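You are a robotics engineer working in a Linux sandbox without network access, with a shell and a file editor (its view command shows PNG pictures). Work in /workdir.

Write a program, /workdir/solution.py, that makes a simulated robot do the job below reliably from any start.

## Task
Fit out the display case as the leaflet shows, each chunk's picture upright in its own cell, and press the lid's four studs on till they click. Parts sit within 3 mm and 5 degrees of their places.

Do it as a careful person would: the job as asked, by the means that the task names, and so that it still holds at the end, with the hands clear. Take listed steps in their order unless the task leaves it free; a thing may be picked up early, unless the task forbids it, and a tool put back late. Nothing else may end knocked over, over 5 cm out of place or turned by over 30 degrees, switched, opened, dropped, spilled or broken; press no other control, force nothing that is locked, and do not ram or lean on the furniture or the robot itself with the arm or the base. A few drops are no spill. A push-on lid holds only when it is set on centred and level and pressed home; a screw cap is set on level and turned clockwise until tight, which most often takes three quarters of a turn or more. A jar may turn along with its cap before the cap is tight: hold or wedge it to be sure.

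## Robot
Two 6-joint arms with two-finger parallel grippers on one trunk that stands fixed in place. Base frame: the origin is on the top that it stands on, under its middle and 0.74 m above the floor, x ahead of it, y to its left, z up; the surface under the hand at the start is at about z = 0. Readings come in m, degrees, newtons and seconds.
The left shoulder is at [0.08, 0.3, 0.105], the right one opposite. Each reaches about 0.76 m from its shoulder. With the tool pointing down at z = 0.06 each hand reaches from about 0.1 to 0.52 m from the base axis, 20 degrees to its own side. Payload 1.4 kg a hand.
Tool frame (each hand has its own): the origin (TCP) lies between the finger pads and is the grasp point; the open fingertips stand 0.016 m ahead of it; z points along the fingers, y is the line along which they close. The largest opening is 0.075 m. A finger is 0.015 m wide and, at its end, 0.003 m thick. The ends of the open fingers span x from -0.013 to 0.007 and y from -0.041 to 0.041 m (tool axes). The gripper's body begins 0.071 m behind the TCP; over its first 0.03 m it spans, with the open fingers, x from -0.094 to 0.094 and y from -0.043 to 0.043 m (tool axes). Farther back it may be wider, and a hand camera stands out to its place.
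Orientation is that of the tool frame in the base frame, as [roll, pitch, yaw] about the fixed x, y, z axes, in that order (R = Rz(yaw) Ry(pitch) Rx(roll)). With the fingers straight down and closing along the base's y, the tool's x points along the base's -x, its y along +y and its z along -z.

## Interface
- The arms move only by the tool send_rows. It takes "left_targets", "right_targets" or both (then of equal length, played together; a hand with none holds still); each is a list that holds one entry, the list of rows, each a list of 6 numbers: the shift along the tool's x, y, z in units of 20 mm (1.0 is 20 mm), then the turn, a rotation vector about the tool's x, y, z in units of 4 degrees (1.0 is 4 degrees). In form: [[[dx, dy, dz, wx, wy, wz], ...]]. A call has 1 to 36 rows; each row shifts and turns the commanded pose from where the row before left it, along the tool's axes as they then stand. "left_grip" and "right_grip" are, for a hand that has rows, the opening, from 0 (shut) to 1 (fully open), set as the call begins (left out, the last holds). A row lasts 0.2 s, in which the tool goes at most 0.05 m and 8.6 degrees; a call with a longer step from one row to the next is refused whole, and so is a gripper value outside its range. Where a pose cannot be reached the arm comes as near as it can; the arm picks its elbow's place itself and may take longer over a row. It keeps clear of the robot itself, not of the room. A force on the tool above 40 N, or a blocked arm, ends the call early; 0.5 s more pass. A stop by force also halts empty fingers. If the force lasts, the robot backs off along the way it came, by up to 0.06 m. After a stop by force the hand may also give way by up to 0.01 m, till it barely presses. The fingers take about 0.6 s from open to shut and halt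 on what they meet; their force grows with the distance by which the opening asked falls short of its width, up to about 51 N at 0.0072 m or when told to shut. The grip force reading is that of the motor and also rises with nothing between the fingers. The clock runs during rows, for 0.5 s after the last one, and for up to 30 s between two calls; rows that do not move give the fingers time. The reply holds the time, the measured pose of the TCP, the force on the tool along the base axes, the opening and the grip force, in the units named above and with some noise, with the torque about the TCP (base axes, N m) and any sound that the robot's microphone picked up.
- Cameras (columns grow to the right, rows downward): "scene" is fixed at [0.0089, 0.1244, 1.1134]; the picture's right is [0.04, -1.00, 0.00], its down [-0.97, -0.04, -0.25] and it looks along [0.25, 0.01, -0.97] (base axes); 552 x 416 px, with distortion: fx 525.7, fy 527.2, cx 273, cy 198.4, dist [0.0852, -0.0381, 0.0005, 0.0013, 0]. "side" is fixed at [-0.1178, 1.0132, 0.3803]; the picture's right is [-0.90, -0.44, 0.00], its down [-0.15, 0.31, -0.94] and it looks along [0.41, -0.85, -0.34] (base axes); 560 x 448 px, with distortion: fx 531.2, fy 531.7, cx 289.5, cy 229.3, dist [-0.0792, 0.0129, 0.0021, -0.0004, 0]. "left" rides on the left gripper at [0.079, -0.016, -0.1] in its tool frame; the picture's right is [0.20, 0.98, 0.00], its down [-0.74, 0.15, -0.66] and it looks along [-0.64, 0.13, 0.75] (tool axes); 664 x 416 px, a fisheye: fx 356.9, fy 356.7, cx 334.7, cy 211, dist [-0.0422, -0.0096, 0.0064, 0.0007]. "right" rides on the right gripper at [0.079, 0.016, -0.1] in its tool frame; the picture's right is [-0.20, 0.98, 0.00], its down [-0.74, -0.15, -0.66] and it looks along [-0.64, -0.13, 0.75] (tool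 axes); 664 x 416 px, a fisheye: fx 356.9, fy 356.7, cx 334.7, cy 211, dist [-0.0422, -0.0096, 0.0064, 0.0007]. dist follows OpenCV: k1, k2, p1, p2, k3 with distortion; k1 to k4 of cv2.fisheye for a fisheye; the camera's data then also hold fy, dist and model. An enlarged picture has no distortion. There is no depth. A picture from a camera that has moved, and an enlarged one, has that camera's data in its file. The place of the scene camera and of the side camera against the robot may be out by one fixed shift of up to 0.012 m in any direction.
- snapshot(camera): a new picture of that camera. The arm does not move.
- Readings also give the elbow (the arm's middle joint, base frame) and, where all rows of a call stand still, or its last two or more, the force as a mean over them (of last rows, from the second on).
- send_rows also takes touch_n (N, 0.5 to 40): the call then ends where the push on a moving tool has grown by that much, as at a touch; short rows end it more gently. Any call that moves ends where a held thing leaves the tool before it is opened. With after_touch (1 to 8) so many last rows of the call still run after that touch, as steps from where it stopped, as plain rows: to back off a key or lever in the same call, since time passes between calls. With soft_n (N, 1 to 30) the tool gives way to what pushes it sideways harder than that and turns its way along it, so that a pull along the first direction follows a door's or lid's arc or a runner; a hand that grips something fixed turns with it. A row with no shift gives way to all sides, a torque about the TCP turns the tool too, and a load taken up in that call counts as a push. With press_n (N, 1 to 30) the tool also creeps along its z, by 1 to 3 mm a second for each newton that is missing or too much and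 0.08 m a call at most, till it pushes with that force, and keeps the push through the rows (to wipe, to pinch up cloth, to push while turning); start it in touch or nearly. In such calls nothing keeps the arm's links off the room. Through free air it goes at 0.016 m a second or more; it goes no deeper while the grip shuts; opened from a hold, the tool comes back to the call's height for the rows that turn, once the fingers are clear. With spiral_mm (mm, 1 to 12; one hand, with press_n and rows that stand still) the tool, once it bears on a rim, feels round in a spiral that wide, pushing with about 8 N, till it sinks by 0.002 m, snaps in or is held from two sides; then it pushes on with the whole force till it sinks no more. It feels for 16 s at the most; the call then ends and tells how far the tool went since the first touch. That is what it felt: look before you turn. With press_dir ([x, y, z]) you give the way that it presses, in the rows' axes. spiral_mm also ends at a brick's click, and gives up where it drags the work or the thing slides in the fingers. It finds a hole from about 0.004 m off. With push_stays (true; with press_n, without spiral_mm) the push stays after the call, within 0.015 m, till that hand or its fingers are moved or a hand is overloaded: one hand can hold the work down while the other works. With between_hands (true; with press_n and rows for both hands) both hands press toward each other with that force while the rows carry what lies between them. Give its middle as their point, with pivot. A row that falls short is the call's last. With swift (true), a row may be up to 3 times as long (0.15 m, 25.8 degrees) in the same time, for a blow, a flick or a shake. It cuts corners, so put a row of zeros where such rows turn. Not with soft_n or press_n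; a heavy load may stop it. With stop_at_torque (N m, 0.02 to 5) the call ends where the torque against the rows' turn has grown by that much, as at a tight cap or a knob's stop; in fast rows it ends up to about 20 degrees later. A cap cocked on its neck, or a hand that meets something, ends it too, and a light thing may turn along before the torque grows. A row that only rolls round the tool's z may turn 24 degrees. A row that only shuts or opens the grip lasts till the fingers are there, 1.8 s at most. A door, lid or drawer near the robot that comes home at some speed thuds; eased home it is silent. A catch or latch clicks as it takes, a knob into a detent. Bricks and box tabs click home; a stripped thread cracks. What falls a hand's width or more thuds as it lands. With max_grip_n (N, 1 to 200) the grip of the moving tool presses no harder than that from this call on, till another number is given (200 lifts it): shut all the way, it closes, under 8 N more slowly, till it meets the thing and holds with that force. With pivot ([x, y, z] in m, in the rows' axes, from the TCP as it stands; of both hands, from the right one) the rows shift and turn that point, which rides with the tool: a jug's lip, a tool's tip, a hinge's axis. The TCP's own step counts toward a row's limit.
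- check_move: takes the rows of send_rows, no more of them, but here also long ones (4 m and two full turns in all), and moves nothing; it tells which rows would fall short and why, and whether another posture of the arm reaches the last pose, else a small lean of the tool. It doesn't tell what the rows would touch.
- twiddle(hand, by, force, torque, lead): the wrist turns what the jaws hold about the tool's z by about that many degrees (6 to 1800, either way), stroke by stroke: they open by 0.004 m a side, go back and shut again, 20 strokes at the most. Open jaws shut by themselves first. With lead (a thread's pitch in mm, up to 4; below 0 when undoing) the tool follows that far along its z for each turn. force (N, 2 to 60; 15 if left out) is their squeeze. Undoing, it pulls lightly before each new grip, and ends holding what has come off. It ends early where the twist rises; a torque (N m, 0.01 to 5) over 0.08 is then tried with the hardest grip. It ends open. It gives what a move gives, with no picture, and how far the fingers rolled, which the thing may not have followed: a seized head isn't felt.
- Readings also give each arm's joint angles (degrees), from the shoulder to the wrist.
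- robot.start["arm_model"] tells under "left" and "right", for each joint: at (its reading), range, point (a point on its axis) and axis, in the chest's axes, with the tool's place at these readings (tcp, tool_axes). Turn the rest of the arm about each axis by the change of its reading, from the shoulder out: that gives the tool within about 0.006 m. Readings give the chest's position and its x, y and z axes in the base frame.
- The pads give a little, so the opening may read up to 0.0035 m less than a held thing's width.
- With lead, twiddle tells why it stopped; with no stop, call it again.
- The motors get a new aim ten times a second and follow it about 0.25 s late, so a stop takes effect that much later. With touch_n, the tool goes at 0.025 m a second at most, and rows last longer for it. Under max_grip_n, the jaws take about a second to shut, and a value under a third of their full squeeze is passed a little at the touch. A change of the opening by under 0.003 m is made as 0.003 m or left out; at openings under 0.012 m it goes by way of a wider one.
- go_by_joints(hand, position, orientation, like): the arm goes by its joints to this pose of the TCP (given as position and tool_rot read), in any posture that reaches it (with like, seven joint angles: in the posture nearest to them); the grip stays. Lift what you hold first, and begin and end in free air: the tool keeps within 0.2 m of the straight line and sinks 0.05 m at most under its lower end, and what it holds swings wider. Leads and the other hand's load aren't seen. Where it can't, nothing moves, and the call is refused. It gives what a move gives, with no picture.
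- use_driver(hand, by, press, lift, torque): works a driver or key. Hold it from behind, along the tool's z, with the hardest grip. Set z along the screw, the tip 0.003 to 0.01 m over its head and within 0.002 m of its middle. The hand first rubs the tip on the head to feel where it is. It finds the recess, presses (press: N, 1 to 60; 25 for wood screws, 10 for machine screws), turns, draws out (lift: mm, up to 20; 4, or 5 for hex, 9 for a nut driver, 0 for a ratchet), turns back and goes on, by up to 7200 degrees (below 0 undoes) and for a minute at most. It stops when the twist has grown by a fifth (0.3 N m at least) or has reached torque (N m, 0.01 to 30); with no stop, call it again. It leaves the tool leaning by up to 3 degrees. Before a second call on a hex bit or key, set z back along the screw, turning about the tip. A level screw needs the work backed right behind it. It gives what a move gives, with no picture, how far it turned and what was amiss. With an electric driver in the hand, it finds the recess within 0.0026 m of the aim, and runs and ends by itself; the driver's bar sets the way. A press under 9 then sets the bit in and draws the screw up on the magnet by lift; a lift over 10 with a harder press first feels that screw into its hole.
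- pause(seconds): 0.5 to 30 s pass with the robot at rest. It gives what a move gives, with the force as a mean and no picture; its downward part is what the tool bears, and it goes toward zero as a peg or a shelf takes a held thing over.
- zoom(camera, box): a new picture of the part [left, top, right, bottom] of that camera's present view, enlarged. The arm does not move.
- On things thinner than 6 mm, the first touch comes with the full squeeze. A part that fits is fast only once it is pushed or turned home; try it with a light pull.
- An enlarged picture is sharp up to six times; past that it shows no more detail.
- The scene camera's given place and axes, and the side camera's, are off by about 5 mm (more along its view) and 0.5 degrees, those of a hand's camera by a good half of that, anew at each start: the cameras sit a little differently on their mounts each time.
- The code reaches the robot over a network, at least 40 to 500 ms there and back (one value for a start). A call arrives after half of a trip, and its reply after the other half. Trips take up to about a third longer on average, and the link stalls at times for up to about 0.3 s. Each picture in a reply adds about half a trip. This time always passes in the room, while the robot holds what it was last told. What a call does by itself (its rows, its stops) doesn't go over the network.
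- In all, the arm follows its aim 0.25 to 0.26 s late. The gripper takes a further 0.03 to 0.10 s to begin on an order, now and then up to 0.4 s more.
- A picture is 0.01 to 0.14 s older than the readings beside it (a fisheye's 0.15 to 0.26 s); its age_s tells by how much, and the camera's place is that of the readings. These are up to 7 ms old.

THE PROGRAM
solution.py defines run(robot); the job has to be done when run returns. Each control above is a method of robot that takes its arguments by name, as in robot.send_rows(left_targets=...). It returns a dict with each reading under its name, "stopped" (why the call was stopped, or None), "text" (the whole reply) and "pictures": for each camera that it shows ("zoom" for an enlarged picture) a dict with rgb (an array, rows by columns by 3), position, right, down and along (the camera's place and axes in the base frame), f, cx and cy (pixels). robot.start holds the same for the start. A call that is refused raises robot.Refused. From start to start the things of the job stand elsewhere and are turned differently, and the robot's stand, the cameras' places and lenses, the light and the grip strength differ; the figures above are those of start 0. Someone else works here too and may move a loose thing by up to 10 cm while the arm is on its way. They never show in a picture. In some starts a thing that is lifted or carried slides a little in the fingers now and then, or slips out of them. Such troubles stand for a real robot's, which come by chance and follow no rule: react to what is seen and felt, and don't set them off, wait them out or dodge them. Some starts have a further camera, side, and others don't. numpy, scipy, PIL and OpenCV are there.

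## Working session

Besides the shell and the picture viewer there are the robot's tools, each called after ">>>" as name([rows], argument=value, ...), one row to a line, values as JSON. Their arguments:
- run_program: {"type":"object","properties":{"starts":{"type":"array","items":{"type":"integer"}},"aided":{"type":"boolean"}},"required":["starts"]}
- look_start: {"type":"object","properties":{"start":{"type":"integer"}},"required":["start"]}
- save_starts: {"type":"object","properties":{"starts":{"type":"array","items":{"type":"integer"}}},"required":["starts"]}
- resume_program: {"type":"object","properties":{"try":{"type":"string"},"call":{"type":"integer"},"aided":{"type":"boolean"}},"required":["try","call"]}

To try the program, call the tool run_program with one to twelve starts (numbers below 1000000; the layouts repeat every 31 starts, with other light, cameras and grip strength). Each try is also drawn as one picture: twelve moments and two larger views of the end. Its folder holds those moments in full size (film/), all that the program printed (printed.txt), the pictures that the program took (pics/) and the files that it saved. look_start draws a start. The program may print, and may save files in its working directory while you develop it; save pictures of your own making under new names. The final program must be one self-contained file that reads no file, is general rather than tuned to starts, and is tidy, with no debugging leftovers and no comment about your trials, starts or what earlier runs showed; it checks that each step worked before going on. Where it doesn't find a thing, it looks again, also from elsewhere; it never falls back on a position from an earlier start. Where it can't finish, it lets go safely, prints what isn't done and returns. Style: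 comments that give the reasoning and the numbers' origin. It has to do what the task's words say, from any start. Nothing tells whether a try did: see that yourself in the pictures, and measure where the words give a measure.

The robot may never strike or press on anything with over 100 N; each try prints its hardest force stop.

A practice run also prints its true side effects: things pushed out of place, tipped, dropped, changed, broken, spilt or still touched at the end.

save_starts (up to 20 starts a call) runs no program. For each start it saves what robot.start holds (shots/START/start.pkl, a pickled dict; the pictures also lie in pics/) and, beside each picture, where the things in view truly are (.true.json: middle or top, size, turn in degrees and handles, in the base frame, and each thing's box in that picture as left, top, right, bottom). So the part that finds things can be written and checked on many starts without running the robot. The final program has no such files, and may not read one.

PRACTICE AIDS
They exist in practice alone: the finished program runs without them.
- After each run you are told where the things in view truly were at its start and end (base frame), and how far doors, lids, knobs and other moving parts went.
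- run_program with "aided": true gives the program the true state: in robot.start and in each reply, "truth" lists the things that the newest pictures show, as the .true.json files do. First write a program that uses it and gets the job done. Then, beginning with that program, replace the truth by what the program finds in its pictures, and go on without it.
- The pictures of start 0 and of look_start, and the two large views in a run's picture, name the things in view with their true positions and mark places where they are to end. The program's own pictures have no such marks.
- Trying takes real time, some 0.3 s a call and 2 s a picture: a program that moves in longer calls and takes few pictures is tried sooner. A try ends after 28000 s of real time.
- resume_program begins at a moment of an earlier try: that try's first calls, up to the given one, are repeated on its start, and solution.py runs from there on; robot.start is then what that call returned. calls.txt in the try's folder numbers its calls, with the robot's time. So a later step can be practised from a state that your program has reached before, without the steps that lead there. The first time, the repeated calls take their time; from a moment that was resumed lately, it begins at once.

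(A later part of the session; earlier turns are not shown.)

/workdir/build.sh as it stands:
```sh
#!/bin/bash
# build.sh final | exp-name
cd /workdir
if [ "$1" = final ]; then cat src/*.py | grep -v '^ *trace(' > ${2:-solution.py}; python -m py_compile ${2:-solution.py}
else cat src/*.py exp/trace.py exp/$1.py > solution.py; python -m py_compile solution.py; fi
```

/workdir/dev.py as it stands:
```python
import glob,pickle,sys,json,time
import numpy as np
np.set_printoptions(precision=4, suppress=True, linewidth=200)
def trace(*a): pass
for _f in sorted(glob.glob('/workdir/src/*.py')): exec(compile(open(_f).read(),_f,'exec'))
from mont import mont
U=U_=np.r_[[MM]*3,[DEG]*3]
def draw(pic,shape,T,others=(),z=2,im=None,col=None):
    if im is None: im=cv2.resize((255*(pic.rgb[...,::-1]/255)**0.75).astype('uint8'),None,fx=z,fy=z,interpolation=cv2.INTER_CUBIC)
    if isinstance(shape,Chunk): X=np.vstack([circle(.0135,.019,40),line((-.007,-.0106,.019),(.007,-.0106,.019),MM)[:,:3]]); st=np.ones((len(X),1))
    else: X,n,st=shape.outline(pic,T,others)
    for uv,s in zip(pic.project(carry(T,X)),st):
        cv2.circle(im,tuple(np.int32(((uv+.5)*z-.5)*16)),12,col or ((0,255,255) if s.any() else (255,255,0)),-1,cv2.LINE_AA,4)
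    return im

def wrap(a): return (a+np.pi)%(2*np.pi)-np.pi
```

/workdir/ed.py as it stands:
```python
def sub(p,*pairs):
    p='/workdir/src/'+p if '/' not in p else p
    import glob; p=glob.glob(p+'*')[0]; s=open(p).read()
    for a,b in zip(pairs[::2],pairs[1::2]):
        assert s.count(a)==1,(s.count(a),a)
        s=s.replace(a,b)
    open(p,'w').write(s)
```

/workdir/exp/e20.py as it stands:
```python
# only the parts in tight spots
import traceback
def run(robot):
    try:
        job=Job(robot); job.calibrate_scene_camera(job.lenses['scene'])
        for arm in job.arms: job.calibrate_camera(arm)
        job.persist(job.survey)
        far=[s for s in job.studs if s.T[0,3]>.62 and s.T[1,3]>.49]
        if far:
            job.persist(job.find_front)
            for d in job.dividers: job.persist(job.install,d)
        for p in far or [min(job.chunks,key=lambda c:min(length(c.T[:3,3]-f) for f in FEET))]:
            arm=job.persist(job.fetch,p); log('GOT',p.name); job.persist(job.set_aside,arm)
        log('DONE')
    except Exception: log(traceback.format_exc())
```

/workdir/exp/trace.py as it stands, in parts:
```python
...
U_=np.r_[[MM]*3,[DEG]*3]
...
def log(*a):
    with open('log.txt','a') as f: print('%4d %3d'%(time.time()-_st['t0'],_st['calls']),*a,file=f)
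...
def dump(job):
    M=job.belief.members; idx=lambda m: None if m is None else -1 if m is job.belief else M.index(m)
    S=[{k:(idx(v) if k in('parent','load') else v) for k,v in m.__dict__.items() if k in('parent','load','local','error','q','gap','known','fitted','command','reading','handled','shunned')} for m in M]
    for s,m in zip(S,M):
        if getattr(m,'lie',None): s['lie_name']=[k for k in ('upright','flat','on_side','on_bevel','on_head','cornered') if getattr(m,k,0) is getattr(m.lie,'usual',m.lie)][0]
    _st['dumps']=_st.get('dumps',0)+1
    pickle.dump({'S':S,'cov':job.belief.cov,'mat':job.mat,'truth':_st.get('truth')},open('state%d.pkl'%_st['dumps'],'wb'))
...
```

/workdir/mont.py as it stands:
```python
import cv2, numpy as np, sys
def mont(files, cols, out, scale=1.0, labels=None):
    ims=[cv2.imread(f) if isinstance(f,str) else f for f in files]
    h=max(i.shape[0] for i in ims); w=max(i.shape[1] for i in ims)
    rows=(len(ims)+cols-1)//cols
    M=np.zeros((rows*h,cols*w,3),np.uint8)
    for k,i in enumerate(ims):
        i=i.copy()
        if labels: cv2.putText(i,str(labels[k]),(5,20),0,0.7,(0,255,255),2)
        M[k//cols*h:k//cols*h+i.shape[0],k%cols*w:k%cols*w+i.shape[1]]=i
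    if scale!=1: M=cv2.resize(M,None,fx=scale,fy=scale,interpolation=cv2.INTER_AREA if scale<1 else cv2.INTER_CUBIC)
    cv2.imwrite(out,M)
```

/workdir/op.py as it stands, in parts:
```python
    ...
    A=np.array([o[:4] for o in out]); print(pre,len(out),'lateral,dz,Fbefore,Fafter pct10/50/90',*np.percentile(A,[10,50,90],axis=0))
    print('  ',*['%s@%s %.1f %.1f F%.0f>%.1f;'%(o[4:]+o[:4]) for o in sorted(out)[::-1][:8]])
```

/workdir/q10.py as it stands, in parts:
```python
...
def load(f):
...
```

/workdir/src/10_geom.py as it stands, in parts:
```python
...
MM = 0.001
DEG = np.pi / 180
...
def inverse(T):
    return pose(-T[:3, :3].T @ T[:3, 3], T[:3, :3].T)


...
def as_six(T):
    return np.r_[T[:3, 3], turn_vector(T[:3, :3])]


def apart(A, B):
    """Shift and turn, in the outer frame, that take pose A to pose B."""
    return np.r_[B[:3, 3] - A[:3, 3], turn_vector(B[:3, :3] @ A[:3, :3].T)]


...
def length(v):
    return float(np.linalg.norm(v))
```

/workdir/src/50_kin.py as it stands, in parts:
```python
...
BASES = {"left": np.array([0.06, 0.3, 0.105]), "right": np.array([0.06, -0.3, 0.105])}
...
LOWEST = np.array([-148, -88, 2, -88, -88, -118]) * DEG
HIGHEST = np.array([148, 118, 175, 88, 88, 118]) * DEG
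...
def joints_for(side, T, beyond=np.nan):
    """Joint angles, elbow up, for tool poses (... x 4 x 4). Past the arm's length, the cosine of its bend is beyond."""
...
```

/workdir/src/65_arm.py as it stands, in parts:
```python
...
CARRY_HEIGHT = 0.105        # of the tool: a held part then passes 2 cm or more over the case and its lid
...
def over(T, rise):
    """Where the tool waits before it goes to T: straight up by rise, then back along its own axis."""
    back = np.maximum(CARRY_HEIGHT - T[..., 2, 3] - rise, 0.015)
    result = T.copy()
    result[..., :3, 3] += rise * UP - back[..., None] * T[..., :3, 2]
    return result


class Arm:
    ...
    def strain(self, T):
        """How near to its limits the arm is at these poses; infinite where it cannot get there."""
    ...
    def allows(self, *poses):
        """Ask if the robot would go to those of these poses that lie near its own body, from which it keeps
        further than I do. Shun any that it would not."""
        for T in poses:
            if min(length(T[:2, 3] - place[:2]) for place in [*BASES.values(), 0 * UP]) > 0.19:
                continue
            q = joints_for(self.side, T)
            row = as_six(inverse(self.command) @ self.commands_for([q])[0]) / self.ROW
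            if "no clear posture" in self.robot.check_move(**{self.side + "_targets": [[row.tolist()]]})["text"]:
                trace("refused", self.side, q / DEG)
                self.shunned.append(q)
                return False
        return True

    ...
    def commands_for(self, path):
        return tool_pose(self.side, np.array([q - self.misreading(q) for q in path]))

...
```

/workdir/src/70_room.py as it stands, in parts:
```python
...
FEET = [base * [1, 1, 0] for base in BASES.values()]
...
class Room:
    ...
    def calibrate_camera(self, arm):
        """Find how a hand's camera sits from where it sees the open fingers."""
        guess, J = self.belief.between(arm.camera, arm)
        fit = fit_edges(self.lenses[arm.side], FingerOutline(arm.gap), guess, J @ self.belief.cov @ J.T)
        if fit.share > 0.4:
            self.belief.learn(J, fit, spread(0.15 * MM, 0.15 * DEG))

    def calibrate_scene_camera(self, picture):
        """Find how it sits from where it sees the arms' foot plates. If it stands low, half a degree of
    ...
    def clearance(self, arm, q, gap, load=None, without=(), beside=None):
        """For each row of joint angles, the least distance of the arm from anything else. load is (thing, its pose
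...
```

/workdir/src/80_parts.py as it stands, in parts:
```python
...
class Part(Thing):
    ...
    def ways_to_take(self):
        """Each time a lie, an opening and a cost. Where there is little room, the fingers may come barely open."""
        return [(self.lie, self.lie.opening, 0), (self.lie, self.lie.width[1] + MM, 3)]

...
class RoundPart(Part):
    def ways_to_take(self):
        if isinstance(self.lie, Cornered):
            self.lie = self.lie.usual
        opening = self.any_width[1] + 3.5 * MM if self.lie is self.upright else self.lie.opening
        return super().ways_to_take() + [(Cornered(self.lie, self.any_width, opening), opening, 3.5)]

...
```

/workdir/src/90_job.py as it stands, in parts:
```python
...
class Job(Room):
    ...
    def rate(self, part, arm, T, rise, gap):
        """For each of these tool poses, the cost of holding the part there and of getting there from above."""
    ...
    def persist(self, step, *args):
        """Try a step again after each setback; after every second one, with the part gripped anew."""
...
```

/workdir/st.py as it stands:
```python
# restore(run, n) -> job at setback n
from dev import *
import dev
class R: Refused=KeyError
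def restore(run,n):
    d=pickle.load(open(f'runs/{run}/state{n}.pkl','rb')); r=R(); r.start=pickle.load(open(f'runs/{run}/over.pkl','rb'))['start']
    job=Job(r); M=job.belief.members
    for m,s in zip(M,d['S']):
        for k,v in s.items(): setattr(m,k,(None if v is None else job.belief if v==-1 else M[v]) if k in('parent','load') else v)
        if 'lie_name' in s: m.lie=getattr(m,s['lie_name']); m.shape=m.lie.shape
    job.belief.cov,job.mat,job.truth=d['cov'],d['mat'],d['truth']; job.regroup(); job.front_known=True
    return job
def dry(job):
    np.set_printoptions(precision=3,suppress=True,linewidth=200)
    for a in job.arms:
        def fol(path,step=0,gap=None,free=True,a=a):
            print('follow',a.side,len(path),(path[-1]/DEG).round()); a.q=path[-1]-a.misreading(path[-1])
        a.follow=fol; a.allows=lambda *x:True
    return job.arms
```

```bash
cd /workdir; awk '/plan green/{exit} 1' runs/076_start157/log.txt | cut -c1-128 | sed 's/  */ /g' | awk 'NR<22 || NR>24' | head -100; grep refused runs/076_start157/log.txt | head -4
```

```text
 0 0 plates 1.0 58.0 [ 2.84 -3.1 -1.18 -0.12 -0.1 -0.02]
 6 11 send l 13 {} [299.6 235.5 171.6] F [-0.25, -0.03, 0.69] gap 0.075 
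 8 12 send r 14 {} [ 304.9 -342.9 171.4] F [0.03, -0.41, 0.56] gap 0.075 
 14 22 fit#1 case scene 1 share 0.76 n 666 d [ 1.68 0.26 4.02 0.03 -0.07 0.81] sd [0.6 0.4 2.1 0.32 0.26 0.14]
 14 22 fit#2 case scene 1 share 0.24 n 197 d [-2.31 2.7 1.61 -0.05 -0.06 -1.2 ] sd [1.05 0.92 4.97 0.27 0.37 0.4 ]
 15 22 fit#3 leaflet scene 1 share 1.00 n 220 d [ 1.41 -1.51 8.01 0.07 -0.34 -0.64] sd [0.59 0.99 2.53 0.25 0.29 0.11]
 15 22 fit#4 leaflet scene 1 share 0.07 n 8 d [-11.94 -41.98 -0.38 0.01 0.02 -5.42] sd [2.4 3.3 4.88 0.27 0.35 0.81]
 18 22 fit#5 rack scene 1 share 0.81 n 701 d [-5.18 1.91 -1.25 0.05 -0.01 -2.12] sd [1.48 0.73 2.81 0.29 0.24 0.17]
 18 22 fit#6 rack scene 1 share 0.60 n 514 d [ 8.56 -1.9 -1.13 -0.05 -0.01 -2.07] sd [1.57 0.78 3.17 0.31 0.25 0.31]
 73 22 fit#7 red chunk scene 1 share 0.92 n 2285 d [-0.21 0.18 -0.65 0.02 0.01 -5.82] sd [0.1 0.11 0.69 0.26 0.24 0.48]
 73 22 fit#8 yellow chunk scene 1 share 0.71 n 2285 d [-0.5 -0.04 0.59 0.02 -0.02 -3.43] sd [0.16 0.12 0.89 0.2 0.27 0.5
 73 22 fit#9 blue chunk scene 1 share 0.91 n 2285 d [ 0.15 -0.4 -0.92 0.04 -0. -3.36] sd [0.15 0.09 0.82 0.2 0.29 0.5 ]
 74 22 fit#10 blue chunk scene 1 share 0.02 n 2285 d [-1.34 -1.41 -0.73 -0.01 -0.04 1.97] sd [0.38 0.2 1.24 0.23 0.28 1.97
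 74 22 fit#11 pink chunk scene 1 share 0.86 n 2285 d [ 0.23 -0.09 0.31 0.01 -0. 0.9 ] sd [0.11 0.09 0.95 0.21 0.28 0.55
 74 22 fit#12 green chunk scene 1 share 0.86 n 2285 d [ 0.17 -0.17 0. -0. -0. 0.46] sd [0.13 0.12 0.76 0.28 0.21 0.4
 75 22 fit#13 black chunk scene 1 share 0.83 n 2285 d [ 0.37 0.17 -0.13 0.01 -0.01 1.88] sd [0.33 0.13 1.15 0.21 0.3 0.7
 75 22 fit#14 orange chunk scene 1 share 0.80 n 2285 d [-0.03 0.23 -0.39 -0.01 -0.01 5.58] sd [0.28 0.2 1.04 0.18 0.3 0.
 75 22 fit#15 purple chunk scene 1 share 0.88 n 2285 d [-0.2 -0.12 -0.61 -0.02 -0.01 -2.09] sd [0.34 0.13 1.23 0.27 0.22 0.
 85 22 fit#16 lid scene 1 share 0.99 n 359 d [-2.65 1.04 -2.15 0.07 0.04 -0.25] sd [0.53 0.18 1.7 0.21 0.25 0.12]
 86 22 fit#17 stud 1 scene 1 share 0.98 n 65 d [-0.15 0.35 -0.92 0. 0.02 0.69] sd [0.67 1.67 2.95 0.23 0.28 2.94]
 86 22 fit#18 stud 1 scene 1 share 0.64 n 42 d [-0.01 -0.8 -2.05 0.08 -0.05 0.12] sd [0.33 1.25 3.19 0.23 0.28 2.96]
 89 22 fit#22 stud 3 scene 1 share 0.30 n 20 d [-0.49 0.58 -0.1 0. 0. -0.02] sd [0.44 0.82 3.38 0.23 0.28 2.98]
 90 22 fit#23 stud 4 scene 1 share 0.30 n 20 d [ 1.41 0.56 -0.08 0. 0. -0.02] sd [0.44 0.82 3.38 0.23 0.28 2.98]
 90 22 fit#24 stud 4 scene 1 share 0.00 n 0 d [-0.04 0.06 0. -0. 0. -0. ] sd [2.36 2.88 4.77 0.23 0.28 3. ]
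 101 23 send r 27 {'right_grip': 1.0} [ 294.7 -198.5 179.2] F [-0.66, -0.79, -0.72] gap 0.075 
 103 24 fit#25 case right 1 share 0.94 n 459 d [19.16 8. 2.27 -1.71 -4.54 3.01] sd [0.28 0.21 0.51 0.41 0.3 0.1 ]
 103 24 fit#26 green chunk right 1 share 0.89 n 2285 d [-1.85 1.16 4.04 0.52 1.03 -0.01] sd [0.39 0.43 0.77 0.44 0.49 0.4
 103 24 fit#27 stud 1 right 1 share 0.72 n 52 d [-0.34 1.26 -2.25 -0.25 0.04 6.04] sd [ 0.81 2.03 1.57 0.37 0.56 15.36
 104 24 fit#28 stud 4 right 1 share 0.27 n 12 d [ 5.96 0.87 0.16 -0.01 -0.02 0.02] sd [1.13 0.86 1.61 0.25 0.38 2.99]
 104 24 fit#29 stud 4 right 1 share 0.43 n 31 d [-1.19 -9.17 0.03 0.01 0.01 0.07] sd [0.84 3.48 1.82 0.25 0.38 2.99]
 108 25 send r 26 {} [ 303.1 -358.7 171.2] F [0.43, 0.69, 1.13] gap 0.075 
 110 26 send l 23 {'left_grip': 1.0} [286.2 178.3 178.9] F [-0.26, 0.18, -0.07] gap 0.075 
 111 27 fit#30 rack left 1 share 0.85 n 597 d [ 2.13 -3.22 -3.78 1.92 1.19 -3.79] sd [0.34 0.24 0.93 0.49 0.67 0.12]
 112 27 fit#31 stud 1 left 1 share 1.00 n 66 d [ 1.4 0.64 -0.7 0.03 -0.05 4.7 ] sd [ 0.85 0.23 1.98 0.77 0.63 10.28]
 112 27 fit#32 stud 4 left 1 share 0.12 n 6 d [ 2.26 3.64 -0.02 -0. 0. 0.07] sd [3.84 2.59 3.62 0.6 0.43 2.99]
 112 27 fit#33 stud 4 left 1 share 0.20 n 9 d [ 6.08 -0.69 -0.05 0. 0.02 0.01] sd [1.15 1.11 1.83 0.6 0.43 2.99]
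 112 27 fit#34 stud 4 left 1 share 0.14 n 10 d [ 3.45 4.45 0.01 -0.01 -0.01 -0.08] sd [2.6 2.33 3.27 0.6 0.43 2.99]
 112 27 fit#35 stud 4 left 1 share 0.17 n 12 d [ 3.67 6.67 0.01 -0.02 -0.02 0. ] sd [2.21 2.22 3.15 0.6 0.43 2.99]
 113 27 fit#36 stud 4 left 1 share 0.07 n 5 d [ 3.22 1.7 -0.08 -0. 0.01 0.04] sd [3.25 2.5 3.44 0.6 0.43 2.99]
 113 27 fit#37 stud 4 left 1 share 0.17 n 11 d [ 1.59 7. -0.08 -0.03 -0.01 -0.03] sd [1.87 2.16 3.06 0.6 0.43 2.99]
 116 28 send l 21 {} [304.1 341.4 172.5] F [0.42, -0.45, 0.95] gap 0.075 
 118 29 send r 15 {'right_grip': 1.0} [ 269.6 -588.2 128.5] F [-1.1, 1.35, -0.98] gap 0.075 
 119 30 fit#38 blue chunk right 1 share 0.96 n 2285 d [ 1.46 22.33 4.39 0.77 0.87 -0.83] sd [0.33 0.21 0.54 0.63 0.41 0.31
 119 30 surprise 3.6983622583120215
 119 30 surprise 3.6440543796788396
 119 30 fit#39 orange chunk right 1 share 0.84 n 2285 d [-1.46 4.39 1.51 0.4 0.36 0.48] sd [0.66 0.4 0.53 0.45 0.48 0.
 119 30 fit#40 stud 4 right 1 share 0.19 n 13 d [ -3. -12.57 0.18 -0.01 0.01 -0. ] sd [2.21 6.02 4.18 0.51 0.32 2.99
 119 30 fit#41 stud 4 right 1 share 0.21 n 14 d [ -3.96 -13.33 0.3 -0.02 0.02 -0.01] sd [2.87 6.2 4.3 0.51 0.32 2.99
 119 30 fit#42 stud 4 right 1 share 0.20 n 14 d [ -2.15 -11.56 0.15 -0.01 0.01 -0.01] sd [1.65 5.84 4.07 0.51 0.32 2.99
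 119 30 fit#43 stud 4 right 1 share 0.26 n 14 d [ -0.7 -10.85 0.09 0. 0.01 -0.01] sd [1.11 5.66 3.96 0.51 0.32 2.99
 119 30 fit#44 stud 4 right 1 share 0.19 n 13 d [ -5.17 -14.64 0.36 -0.02 0.03 -0.01] sd [3.99 6.51 4.49 0.51 0.32 2.99
 119 30 fit#45 stud 4 right 1 share 0.62 n 14 d [ 3.28 -7.05 0.04 0. 0. 0.04] sd [1.69 5.07 3.59 0.51 0.32 2.99]
 122 31 send r 26 {'right_grip': 1.0} [ 454.1 -397.9 165.8] F [2.0, 0.3, 0.6] gap 0.075 right hand out of reach, approached
 124 32 send r 15 {'right_grip': 1.0} [ 198.6 -129.5 134.8] F [0.88, 1.08, 0.61] gap 0.075 
 125 33 fit#46 rack right 1 share 0.89 n 706 d [-0.26 3.35 4.89 0.24 0.71 -0.25] sd [0.84 0.45 0.68 0.28 0.23 0.19]
 125 33 fit#47 stud 2 right 1 share 0.94 n 62 d [-0.01 2.32 -2.33 0.02 0.12 7.49] sd [ 0.18 1.06 1.37 0.35 0.51 10.65
 125 33 fit#48 stud 3 right 1 share 0.86 n 57 d [-0.91 1.38 -3.45 -0.09 -0. 3.17] sd [ 0.65 0.75 1.42 0.35 0.49 10.56
 125 33 fit#49 stud 4 right 1 share 0.61 n 40 d [-0.89 -0.15 -0.19 0.03 0.02 0.08] sd [0.42 0.26 1.1 0.21 0.32 2.92]
 125 33 fit#50 stud 4 right 1 share 0.45 n 17 d [ 0.82 21.3 0.04 -0. -0.01 -0.01] sd [1.16 3.26 1.3 0.22 0.32 2.99]
 127 34 send r 13 {'right_grip': 1.0} [ 475. -337.2 178.2] F [-2.0, -0.61, -0.69] gap 0.075 
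 128 35 fit#51 red chunk right 1 share 0.95 n 2285 d [-3.09 -0.82 -0.07 -0.25 0.25 -0.34] sd [0.19 0.43 0.58 0.35 0.47 0.4 ]
 128 35 fit#52 black chunk right 1 share 0.89 n 2285 d [ 0.63 -2.97 0.75 -0.16 -0.19 0.55] sd [0.14 0.22 1.24 0.51 0.38 0.5
 128 35 fit#53 stud 4 right 1 share 1.00 n 72 d [-1.78 0.18 -1.07 -0.13 -0.13 0.11] sd [1.58 0.7 1.5 0.31 0.39 2.95]
 128 35 fit#54 stud 4 right 1 share 0.30 n 6 d [-3.87 0.89 -0.02 -0. -0.01 0. ] sd [2.35 1.37 1.84 0.32 0.4 2.99]
 130  35 refused right [-64.48 -10.62 146.12  62.06  -9.72  28.08]
 131  35 refused right [-33.83 -17.78 145.56  61.61   6.06  31.17]
 131  35 refused right [-52.82 -18.81 148.    59.8   -4.4   25.9 ]
 132  35 refused right [-19.63 -18.71 146.23  63.13  -3.37 -46.32]
```

```bash
cd /workdir; cat > t157.py <<'E'
from st import *
for run in ['076_start157']+[f.split('/')[1] for f in sorted(glob.glob('runs/06*_start157/state1.pkl'))]:
    job=restore(run,1); L,R_=dry(job); np.set_printoptions(precision=1)
    T=dict(case=(325,-190),red=(277,-436),yel=(95,-608),blu=(333,-546),pin=(177,-464),gre=(125,-353),bla=(468,-327),ora=(521,-574))
    print(run,*['%s %s'%(k,(t.T[:2,3]/MM-v).round()) for k,v in T.items() for t in job.things if t.name.startswith(k)])
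    print(' R',R_.error[0]/DEG,'sd',np.sqrt(np.diag(job.belief.cov)[R_.span][:6])/DEG,' L',L.error[0]/DEG)
    c=job.cameras['scene']; print(' scene',apart(job.lenses['scene'].T,c.T)/U_,'sd',np.sqrt(np.diag(job.belief.cov)[c.span])/U_)
E
export OMP_NUM_THREADS=1 PYTHONPATH=.:$PYTHONPATH; python t157.py; for d in runs/0[2-6]*; do s=${d##*start}; if [ $((s%31)) = 2 ] && [ -f $d/log.txt ]; then echo $d $(grep -c refused $d/log.txt) $(grep "plan green" $d/log.txt | head -1 | cut -c20-90); fi; done
```

```text
076_start157 case [9. 9.] red [14.  7.] yel [18.  2.] blu [17. 10.] pin [15.  6.] gre [12.  4.] bla [13. 13.] ora [16. 15.]
 R [ 0.6 -0.7  0.4 -3.  -2.4  2.5] sd [0.4 0.3 0.4 0.3 0.3 0.4]  L [ 2.2  0.1 -0.4  0.8  0.9 -2.5]
 scene [ 8.9  8.6 -7.3  0.2 -0.2  1.2] sd [4.2 4.7 2.3 0.2 0.2 0.2]
065_start157 case [ 8. 13.] red [15.  6.] yel [19.  3.] blu [16. 10.] pin [15.  6.] gre [13.  3.] bla [12. 12.] ora [16. 15.]
 R [ 0.4 -0.6  0.2 -3.2 -2.5  1.8] sd [0.2 0.2 0.2 0.2 0.1 0.3]  L [ 2.5  0.2 -0.   1.1  1.2 -2.5]
 scene [ 8.1  5.6 -8.   0.3 -0.2  1.2] sd [3.9 4.3 2.1 0.2 0.2 0.1]
066_start157 case [10.  7.] red [15.  5.] yel [18.  2.] blu [16.  9.] pin [15.  5.] gre [13.  3.] bla [13. 11.] ora [15. 13.]
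 R [ 0.1 -0.8  0.4 -3.2 -2.5  1.9] sd [0.2 0.2 0.3 0.2 0.1 0.3]  L [ 2.6 -0.1  0.3  0.2  1.4 -2.5]
 scene [10.3  6.5 -7.1  0.2 -0.1  1.1] sd [4.  4.5 2.2 0.2 0.2 0.1]
067_start157 case [8. 6.] red [12.  4.] yel [14.  1.] blu [13.  8.] pin [12.  4.] gre [10.  2.] bla [10.  8.] ora [13. 10.]
 R [-0.7 -0.5  0.5 -3.1 -3.1  1.6] sd [0.3 0.3 0.4 0.3 0.2 0.3]  L [ 2.3 -1.1 -0.4  1.1  1.6 -2.5]
 scene [ 8.6  6.7 -6.1  0.1 -0.   0.9] sd [4.  4.6 2.2 0.2 0.2 0.1]
runs/020_start2 0 chunk at [ 0.14 -0.35 0. ] cost 6.02 direct inf right tilt 20 [ 0.23
runs/021_start2 0
runs/022_start2 10
runs/028_start2 256 chunk at [ 0.14 -0.35 0. ] taking 2.61 direct inf right tilt 20 [ 0.
runs/032_start2 5 chunk at [ 0.14 -0.35 0. ] taking 3.01 direct inf right tilt 20 [ 0.
runs/034_start64 7 chunk at [ 0.14 -0.35 -0. ] taking 3.71 direct inf right tilt 20 [ 0.
runs/036_start64 22 chunk at [ 0.14 -0.35 -0. ] taking 1.27 direct 1.27 right tilt 10 Non
runs/039_start95 18 chunk at [ 0.14 -0.35 0. ] taking 1.12 direct 1.12 right tilt 10 Non
runs/057_start126 7 chunk at [ 0.14 -0.35 -0. ] taking 3.12 direct inf right tilt 20 [ 0.
runs/065_start157 0
runs/066_start157 0
runs/067_start157 0
```

```bash
cd /workdir; for r in 036_start64 039_start95 057_start126; do echo == $r; awk '/plan green/{f=1} f' runs/$r/log.txt | grep -v fit# | awk '/at grasp/{print p3; print p2; print p1; exit} /plan/{p3=$0} /refused/{p2=$0} /send/{p1=$0}' | cut -c1-150; done; grep "plan green" runs/076_start157/log.txt | awk '{print $(NF-5)"/"$(NF-1)}' | awk 'NR<40 || NR%12==0' | tr '\n' ' '; cat > exp/e21.py <<'E'
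# which tight grips does the robot accept?
import traceback
def run(robot):
    try:
        job=Job(robot); job.calibrate_scene_camera(job.lenses['scene'])
        for arm in job.arms: job.calibrate_camera(arm)
        job.persist(job.survey); dump(job)
        p=min(job.chunks,key=lambda c:min(length(c.T[:3,3]-f) for f in FEET)); arm=min(job.arms,key=lambda a:length(BASES[a.side]-p.T[:3,3]))
        lie=p.ways_to_take()[-1][0]; T=p.T@lie.grips; ok=np.flatnonzero(np.isfinite(arm.strain(T))); out=[]
        log('reachable',len(ok))
        def ask(T):
            q=joints_for(arm.side,T)
            if np.isnan(q).any(): return None
            C=arm.commands_for([q])[0]; row=as_six(inverse(arm.command)@C)/arm.ROW
            return C,robot.check_move(**{arm.side+"_targets":[[row.tolist()]]})["text"]
        for g in np.random.default_rng(0).permutation(ok)[:500]:
            out.append((g,ask(T[g]),ask(over(T[g],.004))))
        pickle.dump(out,open('out.pkl','wb')); log('DONE')
    except Exception: log(traceback.format_exc())
E
./build.sh e21
```

```text
== 036_start64
 713 231 plan green chunk at [ 0.14 -0.35 -0.  ] taking 10.74 direct 10.74 right tilt 22 None
 712 231 refused right [-69.87   1.91 142.42  63.14 -12.56  22.69]
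 723 237   send r 4 {} [ 128.8 -356.6   30.5] F [4.59, 0.74, 7.81] gap 0.0461 
== 039_start95
 839 299 plan green chunk at [ 0.14 -0.35  0.  ] taking 10.79 direct 10.79 right tilt 22 None
 839 299 refused right [-44.   -13.24 144.01  63.17   2.22  36.55]
 846 305   send r 4 {} [ 128.  -356.8   31.6] F [0.4, -0.59, 0.26] gap 0.0459 
== 057_start126
 757 208 plan green chunk at [ 0.14 -0.35 -0.  ] taking 4.79 direct 4.79 right tilt 14 None
 757 208 refused right [-63.23 -15.98 147.5   61.43  -7.64  30.06]
 764 214   send r 5 {} [ 125.4 -355.2   29. ] F [-0.02, -0.17, 0.39] gap 0.0451 
right/0.22 direct/11 direct/10 direct/11 direct/10 direct/18 direct/18 direct/20 direct/11 direct/18 direct/11 right/0.18 direct/14 direct/14 direct/18 direct/19 direct/18 direct/15 direct/22 direct/27 direct/19 direct/14 direct/25 direct/22 direct/19 direct/25 direct/14 direct/14 direct/22 direct/19 direct/18 direct/10 right/0.18 direct/23 direct/31 direct/19 direct/18 direct/22 direct/19 direct/27 direct/10 direct/23 direct/25 direct/19 direct/20 direct/18 direct/18 direct/22 direct/19 direct/11 direct/18 direct/31 direct/25 direct/23 direct/22 direct/18 direct/18 direct/22 direct/21 direct/11 direct/14 direct/10 direct/22 direct/11 direct/27 direct/10 direct/19 direct/14 
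```

>>> run_program(starts=[157], aided=true)

```text
start 157: the program ran to its end; ended at 281 s after 1035 calls; force stops 0; side effects: none; picture: runs/077_start157/film.png
truly, at the start (base frame, m): display case middle [0.325, -0.19, 0.024], turned 101.0 degrees; long divider middle [0.336, 0.135, 0.019], turned -72.0 degrees; short divider middle [0.245, 0.105, 0.019], turned -72.0 degrees; short divider middle [0.275, 0.115, 0.019], turned -72.0 degrees; short divider middle [0.306, 0.125, 0.019], turned -72.0 degrees; red painted chunk middle [0.277, -0.436, 0.01], turned -55.0 degrees; yellow painted chunk middle [0.095, -0.608, 0.01], turned -172.0 degrees; blue painted chunk middle [0.333, -0.546, 0.01], turned -15.0 degrees; pink painted chunk middle [0.177, -0.464, 0.01], turned 157.0 degrees; green painted chunk middle [0.125, -0.353, 0.01], turned 84.0 degrees; black painted chunk middle [0.468, -0.327, 0.01], turned 15.0 degrees; orange painted chunk middle [0.521, -0.574, 0.01], turned -161.0 degrees; purple painted chunk middle [0.436, -0.656, 0.01], turned 129.0 degrees; clear lid middle [0.529, -0.454, 0.012], turned -177.0 degrees; press stud middle [0.218, 0.009, 0.008], turned 19.0 degrees; press stud middle [0.141, -0.047, 0.008], turned -63.0 degrees
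truly, at the end (base frame, m): display case middle [0.325, -0.19, 0.024], turned 101.0 degrees; long divider middle [0.336, 0.135, 0.019], turned -72.0 degrees; short divider middle [0.245, 0.105, 0.019], turned -72.0 degrees; short divider middle [0.275, 0.115, 0.019], turned -72.0 degrees; short divider middle [0.306, 0.125, 0.019], turned -72.0 degrees; red painted chunk middle [0.277, -0.436, 0.01], turned -55.0 degrees; yellow painted chunk middle [0.095, -0.608, 0.01], turned -172.0 degrees; blue painted chunk middle [0.333, -0.546, 0.01], turned -15.0 degrees; pink painted chunk middle [0.177, -0.464, 0.01], turned 157.0 degrees; green painted chunk middle [0.125, -0.353, 0.01], turned 84.0 degrees; black painted chunk middle [0.468, -0.327, 0.01], turned 15.0 degrees; orange painted chunk middle [0.521, -0.574, 0.01], turned -161.0 degrees; purple painted chunk middle [0.436, -0.656, 0.01], turned 129.0 degrees; clear lid middle [0.529, -0.454, 0.012], turned -177.0 degrees; press stud middle [0.218, 0.009, 0.008], turned 19.0 degrees; press stud middle [0.141, -0.047, 0.008], turned -63.0 degrees
```

```bash
cd /workdir; cat > t157.py <<'E'
from st import *
import collections,re
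job=restore('077_start157',1); L,A=dry(job); np.set_printoptions(precision=0)
p=job.chunks[4]; lie,op,_=p.ways_to_take()[-1]; out=pickle.load(open('runs/077_start157/out.pkl','rb'))
print(BASES, p.T[:3,3]/MM)
for t,n in collections.Counter(re.sub(r'[\d.]+','#',o[1][1]) for o in out).most_common(5): print(n,t[:330])
bad=lambda a: a is None or 'no clear posture' in a[1]
c=lie.costs+job.rate(p,A,p.T@lie.grips,.004,op)
for k in job.chunks[:4]: k.known=False
c2=lie.costs+job.rate(p,A,p.T@lie.grips,.004,op)
print('finite',np.isfinite(c).sum(),np.isfinite(c2).sum())
print(collections.Counter((bool(np.isfinite(c[g])),bad(a),bad(b)) for g,a,b in out))
for g,a,b in sorted(out,key=lambda o:lie.costs[o[0]]):
    if not bad(a) and not bad(b):
        T=p.T@lie.grips[g]; q=joints_for('right',T)
        print('lean',[0,-10,10,-18,18,-25,25][g//456],'yaw',g%456//19*15,'tilt',g%19*5-35,q/DEG,'%.1f %.1f'%(c[g],c2[g]),'room',*[job.clearance(A,joints_for('right',X[None]),op,without=[p],beside=[])/MM for X in (T,over(T,.004))])
E
export OMP_NUM_THREADS=1 PYTHONPATH=.:$PYTHONPATH; grep reachable runs/077_start157/log.txt; python t157.py | head -40
```

```text
  58  35 reachable 1995
{'left': array([0., 0., 0.]), 'right': array([ 0., -0.,  0.])} [ 138. -349.    0.]
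191 right hand would fall short: row # (row #: joint # at its end (# is at the shoulder); short by # m and # degrees; no clear posture reaches the last pose from here)
190 right hand would fall short: row # (row #: the arm would meet the robot's body; short by # m and # degrees; no clear posture reaches the last pose from here)
22 right hand would fall short: row # (row #: joint # at its end (# is at the shoulder); short by # m and # degrees; no clear posture reaches the last pose from here; it does with the tool turned by [-#, #, #] degrees about the base axes)
21 right hand would fall short: row # (row #: joint # at its end (# is at the shoulder); short by # m and # degrees; no clear posture reaches the last pose from here; it does with the tool turned by [#, #, #] degrees about the base axes)
18 right hand would fall short: row # (row #: the arm would meet the robot's body; short by # m and # degrees; no clear posture reaches the last pose from here; it does with the tool turned by [-#, #, -#] degrees about the base axes)
finite 63 70
Counter({(False, True, True): 439, (False, True, False): 29, (False, False, True): 14, (True, True, True): 12, (True, True, False): 5, (True, False, True): 1})
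```

```bash
cd /workdir; cat > t157.py <<'E'
from st import *
import collections,re
job=restore('077_start157',1); L,A=dry(job); np.set_printoptions(precision=0)
p=job.chunks[4]; lie,op,_=p.ways_to_take()[-1]; out=pickle.load(open('runs/077_start157/out.pkl','rb'))
bad=lambda a: a is None or 'no clear posture' in a[1]
if __name__=='__main__':
  print(BASES['right']/MM,LOWEST/DEG,HIGHEST/DEG,A.error[0]/DEG)
  for k in job.chunks[:4]: k.known=False
  c=lie.costs+job.rate(p,A,p.T@lie.grips,.004,op)
  for g,a,b in sorted(out,key=lambda o:(bad(o[1]),o[0]%456)):
    if not bad(a) or (np.isfinite(c[g]) and not bad(b)):
        T=p.T@lie.grips[g]; q=joints_for('right',T)
        print('ok ' if not bad(a) else 'BAD','lean',[0,-10,10,-18,18,-25,25][g//456],'yaw',g%456//19*15,'tilt',g%19*5-35,q/DEG,'%.1f'%c[g],'room',*[job.clearance(A,joints_for('right',X[None]),op,without=[p],beside=[])/MM for X in (T,over(T,.004))],b and b[1][42:100],joints_for('right',over(T,.004),beyond=1.)/DEG)
E
export OMP_NUM_THREADS=1 PYTHONPATH=.:$PYTHONPATH; python t157.py | sed 's/  */ /g'; python - <<'E'
from PIL import Image
import glob
f=sorted(glob.glob('/workdir/runs/077_start157/film/*'))[0]
i=Image.open(f); print(i.size); i.save('/workdir/v/a.png')
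E
```

```text
[ 60. -300. 105.] [-148. -88. 2. -88. -88. -118.] [148. 118. 175. 88. 88. 118.] [ 1. -1. 0. -3. -2. 2.]
ok lean -25 yaw 240 tilt -10 [ -9. -6. 141. 66. 18. 30.] 10.8 room [1.] [40.] joint 4 at its end (1 is at the shoulder); short by 0.317 [ -3. -6. 124. 84. 16. 36.]
ok lean -25 yaw 255 tilt -30 [ -9. 11. 134. 70. 16. 22.] inf room [-2.] [14.] joint 4 at its end (1 is at the shoulder); short by 0.308 [ -4. 12. 117. 88. 13. 26.]
ok lean 25 yaw 270 tilt -20 [-35. 6. 134. 70. -9. -38.] inf room [1.] [47.] joint 4 at its end (1 is at the shoulder); short by 0.337 [-38. 6. 117. 88. -8. -41.]
ok lean 18 yaw 270 tilt -20 [-31. 2. 137. 68. -6. -32.] inf room [1.] [34.] joint 4 at its end (1 is at the shoulder); short by 0.335 [-33. 2. 119. 86. -5. -33.]
ok lean 18 yaw 285 tilt -35 [-16. 15. 132. 72. 2. -32.] inf room [-8.] [21.] joint 4 at its end (1 is at the shoulder); short by 0.308 [-15. 16. 113. 90. 2. -32.]
ok lean 25 yaw 285 tilt -35 [-19. 18. 130. 74. -1. -38.] inf room [-11.] [23.] joint 4 at its end (1 is at the shoulder); short by 0.309 [-19. 19. 111. 92. -1. -39.]
ok lean 10 yaw 285 tilt -30 [-13. 8. 136. 68. 4. -26.] inf room [2.] [28.] joint 4 at its end (1 is at the shoulder); short by 0.313 [-12. 7. 117. 87. 3. -25.]
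ok lean 10 yaw 285 tilt -25 [-15. 2. 138. 66. 3. -28.] inf room [2.] [29.] joint 4 at its end (1 is at the shoulder); short by 0.319 [-14. 2. 120. 85. 2. -27.]
ok lean 18 yaw 285 tilt -25 [-20. 6. 135. 69. -1. -36.] inf room [1.] [40.] joint 4 at its end (1 is at the shoulder); short by 0.32 [-21. 6. 117. 87. -1. -36.]
ok lean 25 yaw 285 tilt -25 [-24. 10. 133. 72. -4. -42.] inf room [1.] [38.] joint 4 at its end (1 is at the shoulder); short by 0.321 [-25. 11. 115. 89. -3. -43.]
ok lean 18 yaw 300 tilt -35 [ -7. 13. 134. 71. 6. -37.] inf room [-8.] [9.] joint 4 at its end (1 is at the shoulder); short by 0.303 [ -5. 14. 116. 89. 5. -35.]
ok lean 10 yaw 300 tilt -30 [ -5. 6. 138. 67. 7. -31.] inf room [2.] [29.] joint 4 at its end (1 is at the shoulder); short by 0.31 [ -2. 5. 120. 86. 6. -29.]
ok lean 18 yaw 300 tilt -30 [ -9. 9. 135. 70. 4. -39.] inf room [1.] [21.] joint 4 at its end (1 is at the shoulder); short by 0.308 [ -8. 9. 117. 88. 3. -38.]
ok lean 18 yaw 300 tilt -25 [-12. 5. 137. 69. 2. -41.] inf room [1.] [32.] joint 4 at its end (1 is at the shoulder); short by 0.314 [-11. 5. 119. 87. 2. -41.]
ok lean 25 yaw 300 tilt -20 [-18. 5. 135. 71. -3. -50.] inf room [1.] [35.] joint 4 at its end (1 is at the shoulder); short by 0.319 [-19. 6. 117. 89. -2. -50.]
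BAD lean -10 yaw 195 tilt -15 [-46. -8. 142. 64. 0. 34.] 4.0 room [2.] [38.] joint 4 at its end (1 is at the shoulder); short by 0.339 [-46. -9. 124. 83. 0. 34.]
BAD lean -10 yaw 210 tilt -5 [-34. -18. 145. 62. 6. 31.] 1.6 room [2.] [28.] joint 4 at its end (1 is at the shoulder); short by 0.34 [-31. -19. 127. 82. 6. 34.]
BAD lean -10 yaw 210 tilt 0 [-31. -23. 148. 61. 8. 34.] 1.7 room [2.] [15.] joint 4 at its end (1 is at the shoulder); short by 0.343 [-26. -25. 129. 81. 8. 38.]
BAD lean -18 yaw 225 tilt -10 [-23. -8. 141. 64. 11. 30.] 5.4 room [1.] [39.] joint 4 at its end (1 is at the shoulder); short by 0.327 [-18. -9. 124. 84. 10. 34.]
BAD lean -18 yaw 225 tilt -5 [-20. -13. 143. 63. 13. 31.] 3.7 room [1.] [34.] joint 4 at its end (1 is at the shoulder); short by 0.325 [-14. -14. 126. 83. 12. 37.]
(640, 400)
```

View /workdir/v/a.png

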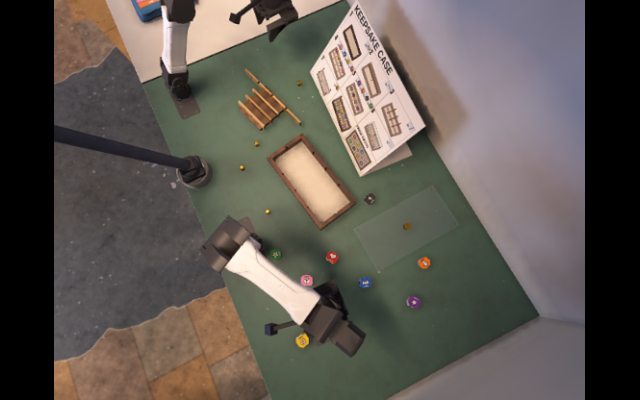

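```bash
cd /workdir; export OMP_NUM_THREADS=1 PYTHONPATH=.:$PYTHONPATH; python - <<'E'
from ed import sub
sub('65','''    """Where the tool waits before it goes to T: straight up by rise, then back along its own axis."""
    back = np.maximum(CARRY_HEIGHT - T[..., 2, 3] - rise, 0.015)
''','''    """Where the tool waits before it goes to T: straight up by rise, then back along its own axis.
    Close by an arm's foot, its wrist cannot bend far enough for the full height."""
    cramped = np.min([np.linalg.norm(T[..., :2, 3] - base[:2], axis=-1) for base in BASES.values()], 0) < 0.11
    back = np.maximum(np.where(cramped, 0.065, CARRY_HEIGHT) - T[..., 2, 3] - rise, 0.015)
''')
E
python t157.py | sed 's/  */ /g' | cut -c1-85; sed -i "s/log('GOT',p.name); job.persist(job.set_aside,arm)/log('GOT',p.name); job.set_aside(arm)/" exp/e20.py; ./build.sh e20; grep -n "in hand" -B1 runs/076_start49/log.txt | grep "stud" | head -2 | cut -c1-120;  grep -n "in hand" -B1 runs/076_start111/log.txt | grep "stud" | head -1 | cut -c1-120; head -5 fits.py | cut -c1-200
```

```text
[ 60. -300. 105.] [-148. -88. 2. -88. -88. -118.] [148. 118. 175. 88. 88. 118.] [ 1. 
ok lean -25 yaw 240 tilt -10 [ -9. -6. 141. 66. 18. 30.] 3.5 room [1.] [22.] joint 4 
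ok lean -25 yaw 255 tilt -30 [ -9. 11. 134. 70. 16. 22.] inf room [-2.] [1.] joint 4 
ok lean 25 yaw 270 tilt -20 [-35. 6. 134. 70. -9. -38.] 4.1 room [1.] [32.] joint 4 a
ok lean 18 yaw 270 tilt -20 [-31. 2. 137. 68. -6. -32.] 2.5 room [1.] [20.] joint 4 a
ok lean 18 yaw 285 tilt -35 [-16. 15. 132. 72. 2. -32.] inf room [-8.] [5.] joint 4 a
ok lean 25 yaw 285 tilt -35 [-19. 18. 130. 74. -1. -38.] inf room [-11.] [6.] joint 4
ok lean 10 yaw 285 tilt -30 [-13. 8. 136. 68. 4. -26.] 2.4 room [2.] [11.] joint 4 at
ok lean 10 yaw 285 tilt -25 [-15. 2. 138. 66. 3. -28.] 1.8 room [2.] [15.] joint 4 at
ok lean 18 yaw 285 tilt -25 [-20. 6. 135. 69. -1. -36.] 2.9 room [1.] [18.] joint 4 a
ok lean 25 yaw 285 tilt -25 [-24. 10. 133. 72. -4. -42.] 4.5 room [1.] [18.] joint 4 
ok lean 18 yaw 300 tilt -35 [ -7. 13. 134. 71. 6. -37.] inf room [-8.] [-3.] joint 4 
ok lean 10 yaw 300 tilt -30 [ -5. 6. 138. 67. 7. -31.] 3.3 room [2.] [3.] joint 4 at 
ok lean 18 yaw 300 tilt -30 [ -9. 9. 135. 70. 4. -39.] 5.4 room [1.] [3.] joint 4 at 
ok lean 18 yaw 300 tilt -25 [-12. 5. 137. 69. 2. -41.] 3.6 room [1.] [8.] joint 4 at 
ok lean 25 yaw 300 tilt -20 [-18. 5. 135. 71. -3. -50.] 4.5 room [1.] [12.] joint 4 a
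BAD lean -10 yaw 195 tilt -15 [-46. -8. 142. 64. 0. 34.] 1.2 room [2.] [26.] joint 4 
BAD lean -10 yaw 210 tilt -5 [-34. -18. 145. 62. 6. 31.] 0.9 room [2.] [20.] joint 4 
BAD lean -10 yaw 210 tilt 0 [-31. -23. 148. 61. 8. 34.] 1.2 room [2.] [13.] joint 4 a
BAD lean -18 yaw 225 tilt -10 [-23. -8. 141. 64. 11. 30.] 2.1 room [1.] [26.] joint 4
BAD lean -18 yaw 225 tilt -5 [-20. -13. 143. 63. 13. 31.] 2.0 room [1.] [20.] joint 4
203- 333 125   fit#85 stud 3 left 1 share 1.00 n 54 d [ 5.47  0.73 -0.54 -1.81  1.14 -0.1 ] sd [0.88 0.12 0.12 0.69 0.83
204: 333 125 in hand stud 3 [  15.84    3.67   15.15   12.59 -126.44   28.38]
234- 381 134   fit#110 stud 1 left 1 share 0.98 n 52 d [ 4.56  0.64 -0.1  -3.5   1.47  1.26] sd [0.94 0.13 0.13 0.71 0.8
import sys,pickle,cv2,glob
from mont import mont
def load(run):
    f=open(glob.glob(f'runs/{run}/fits.pkl')[0],'rb'); D={}
    try:
```

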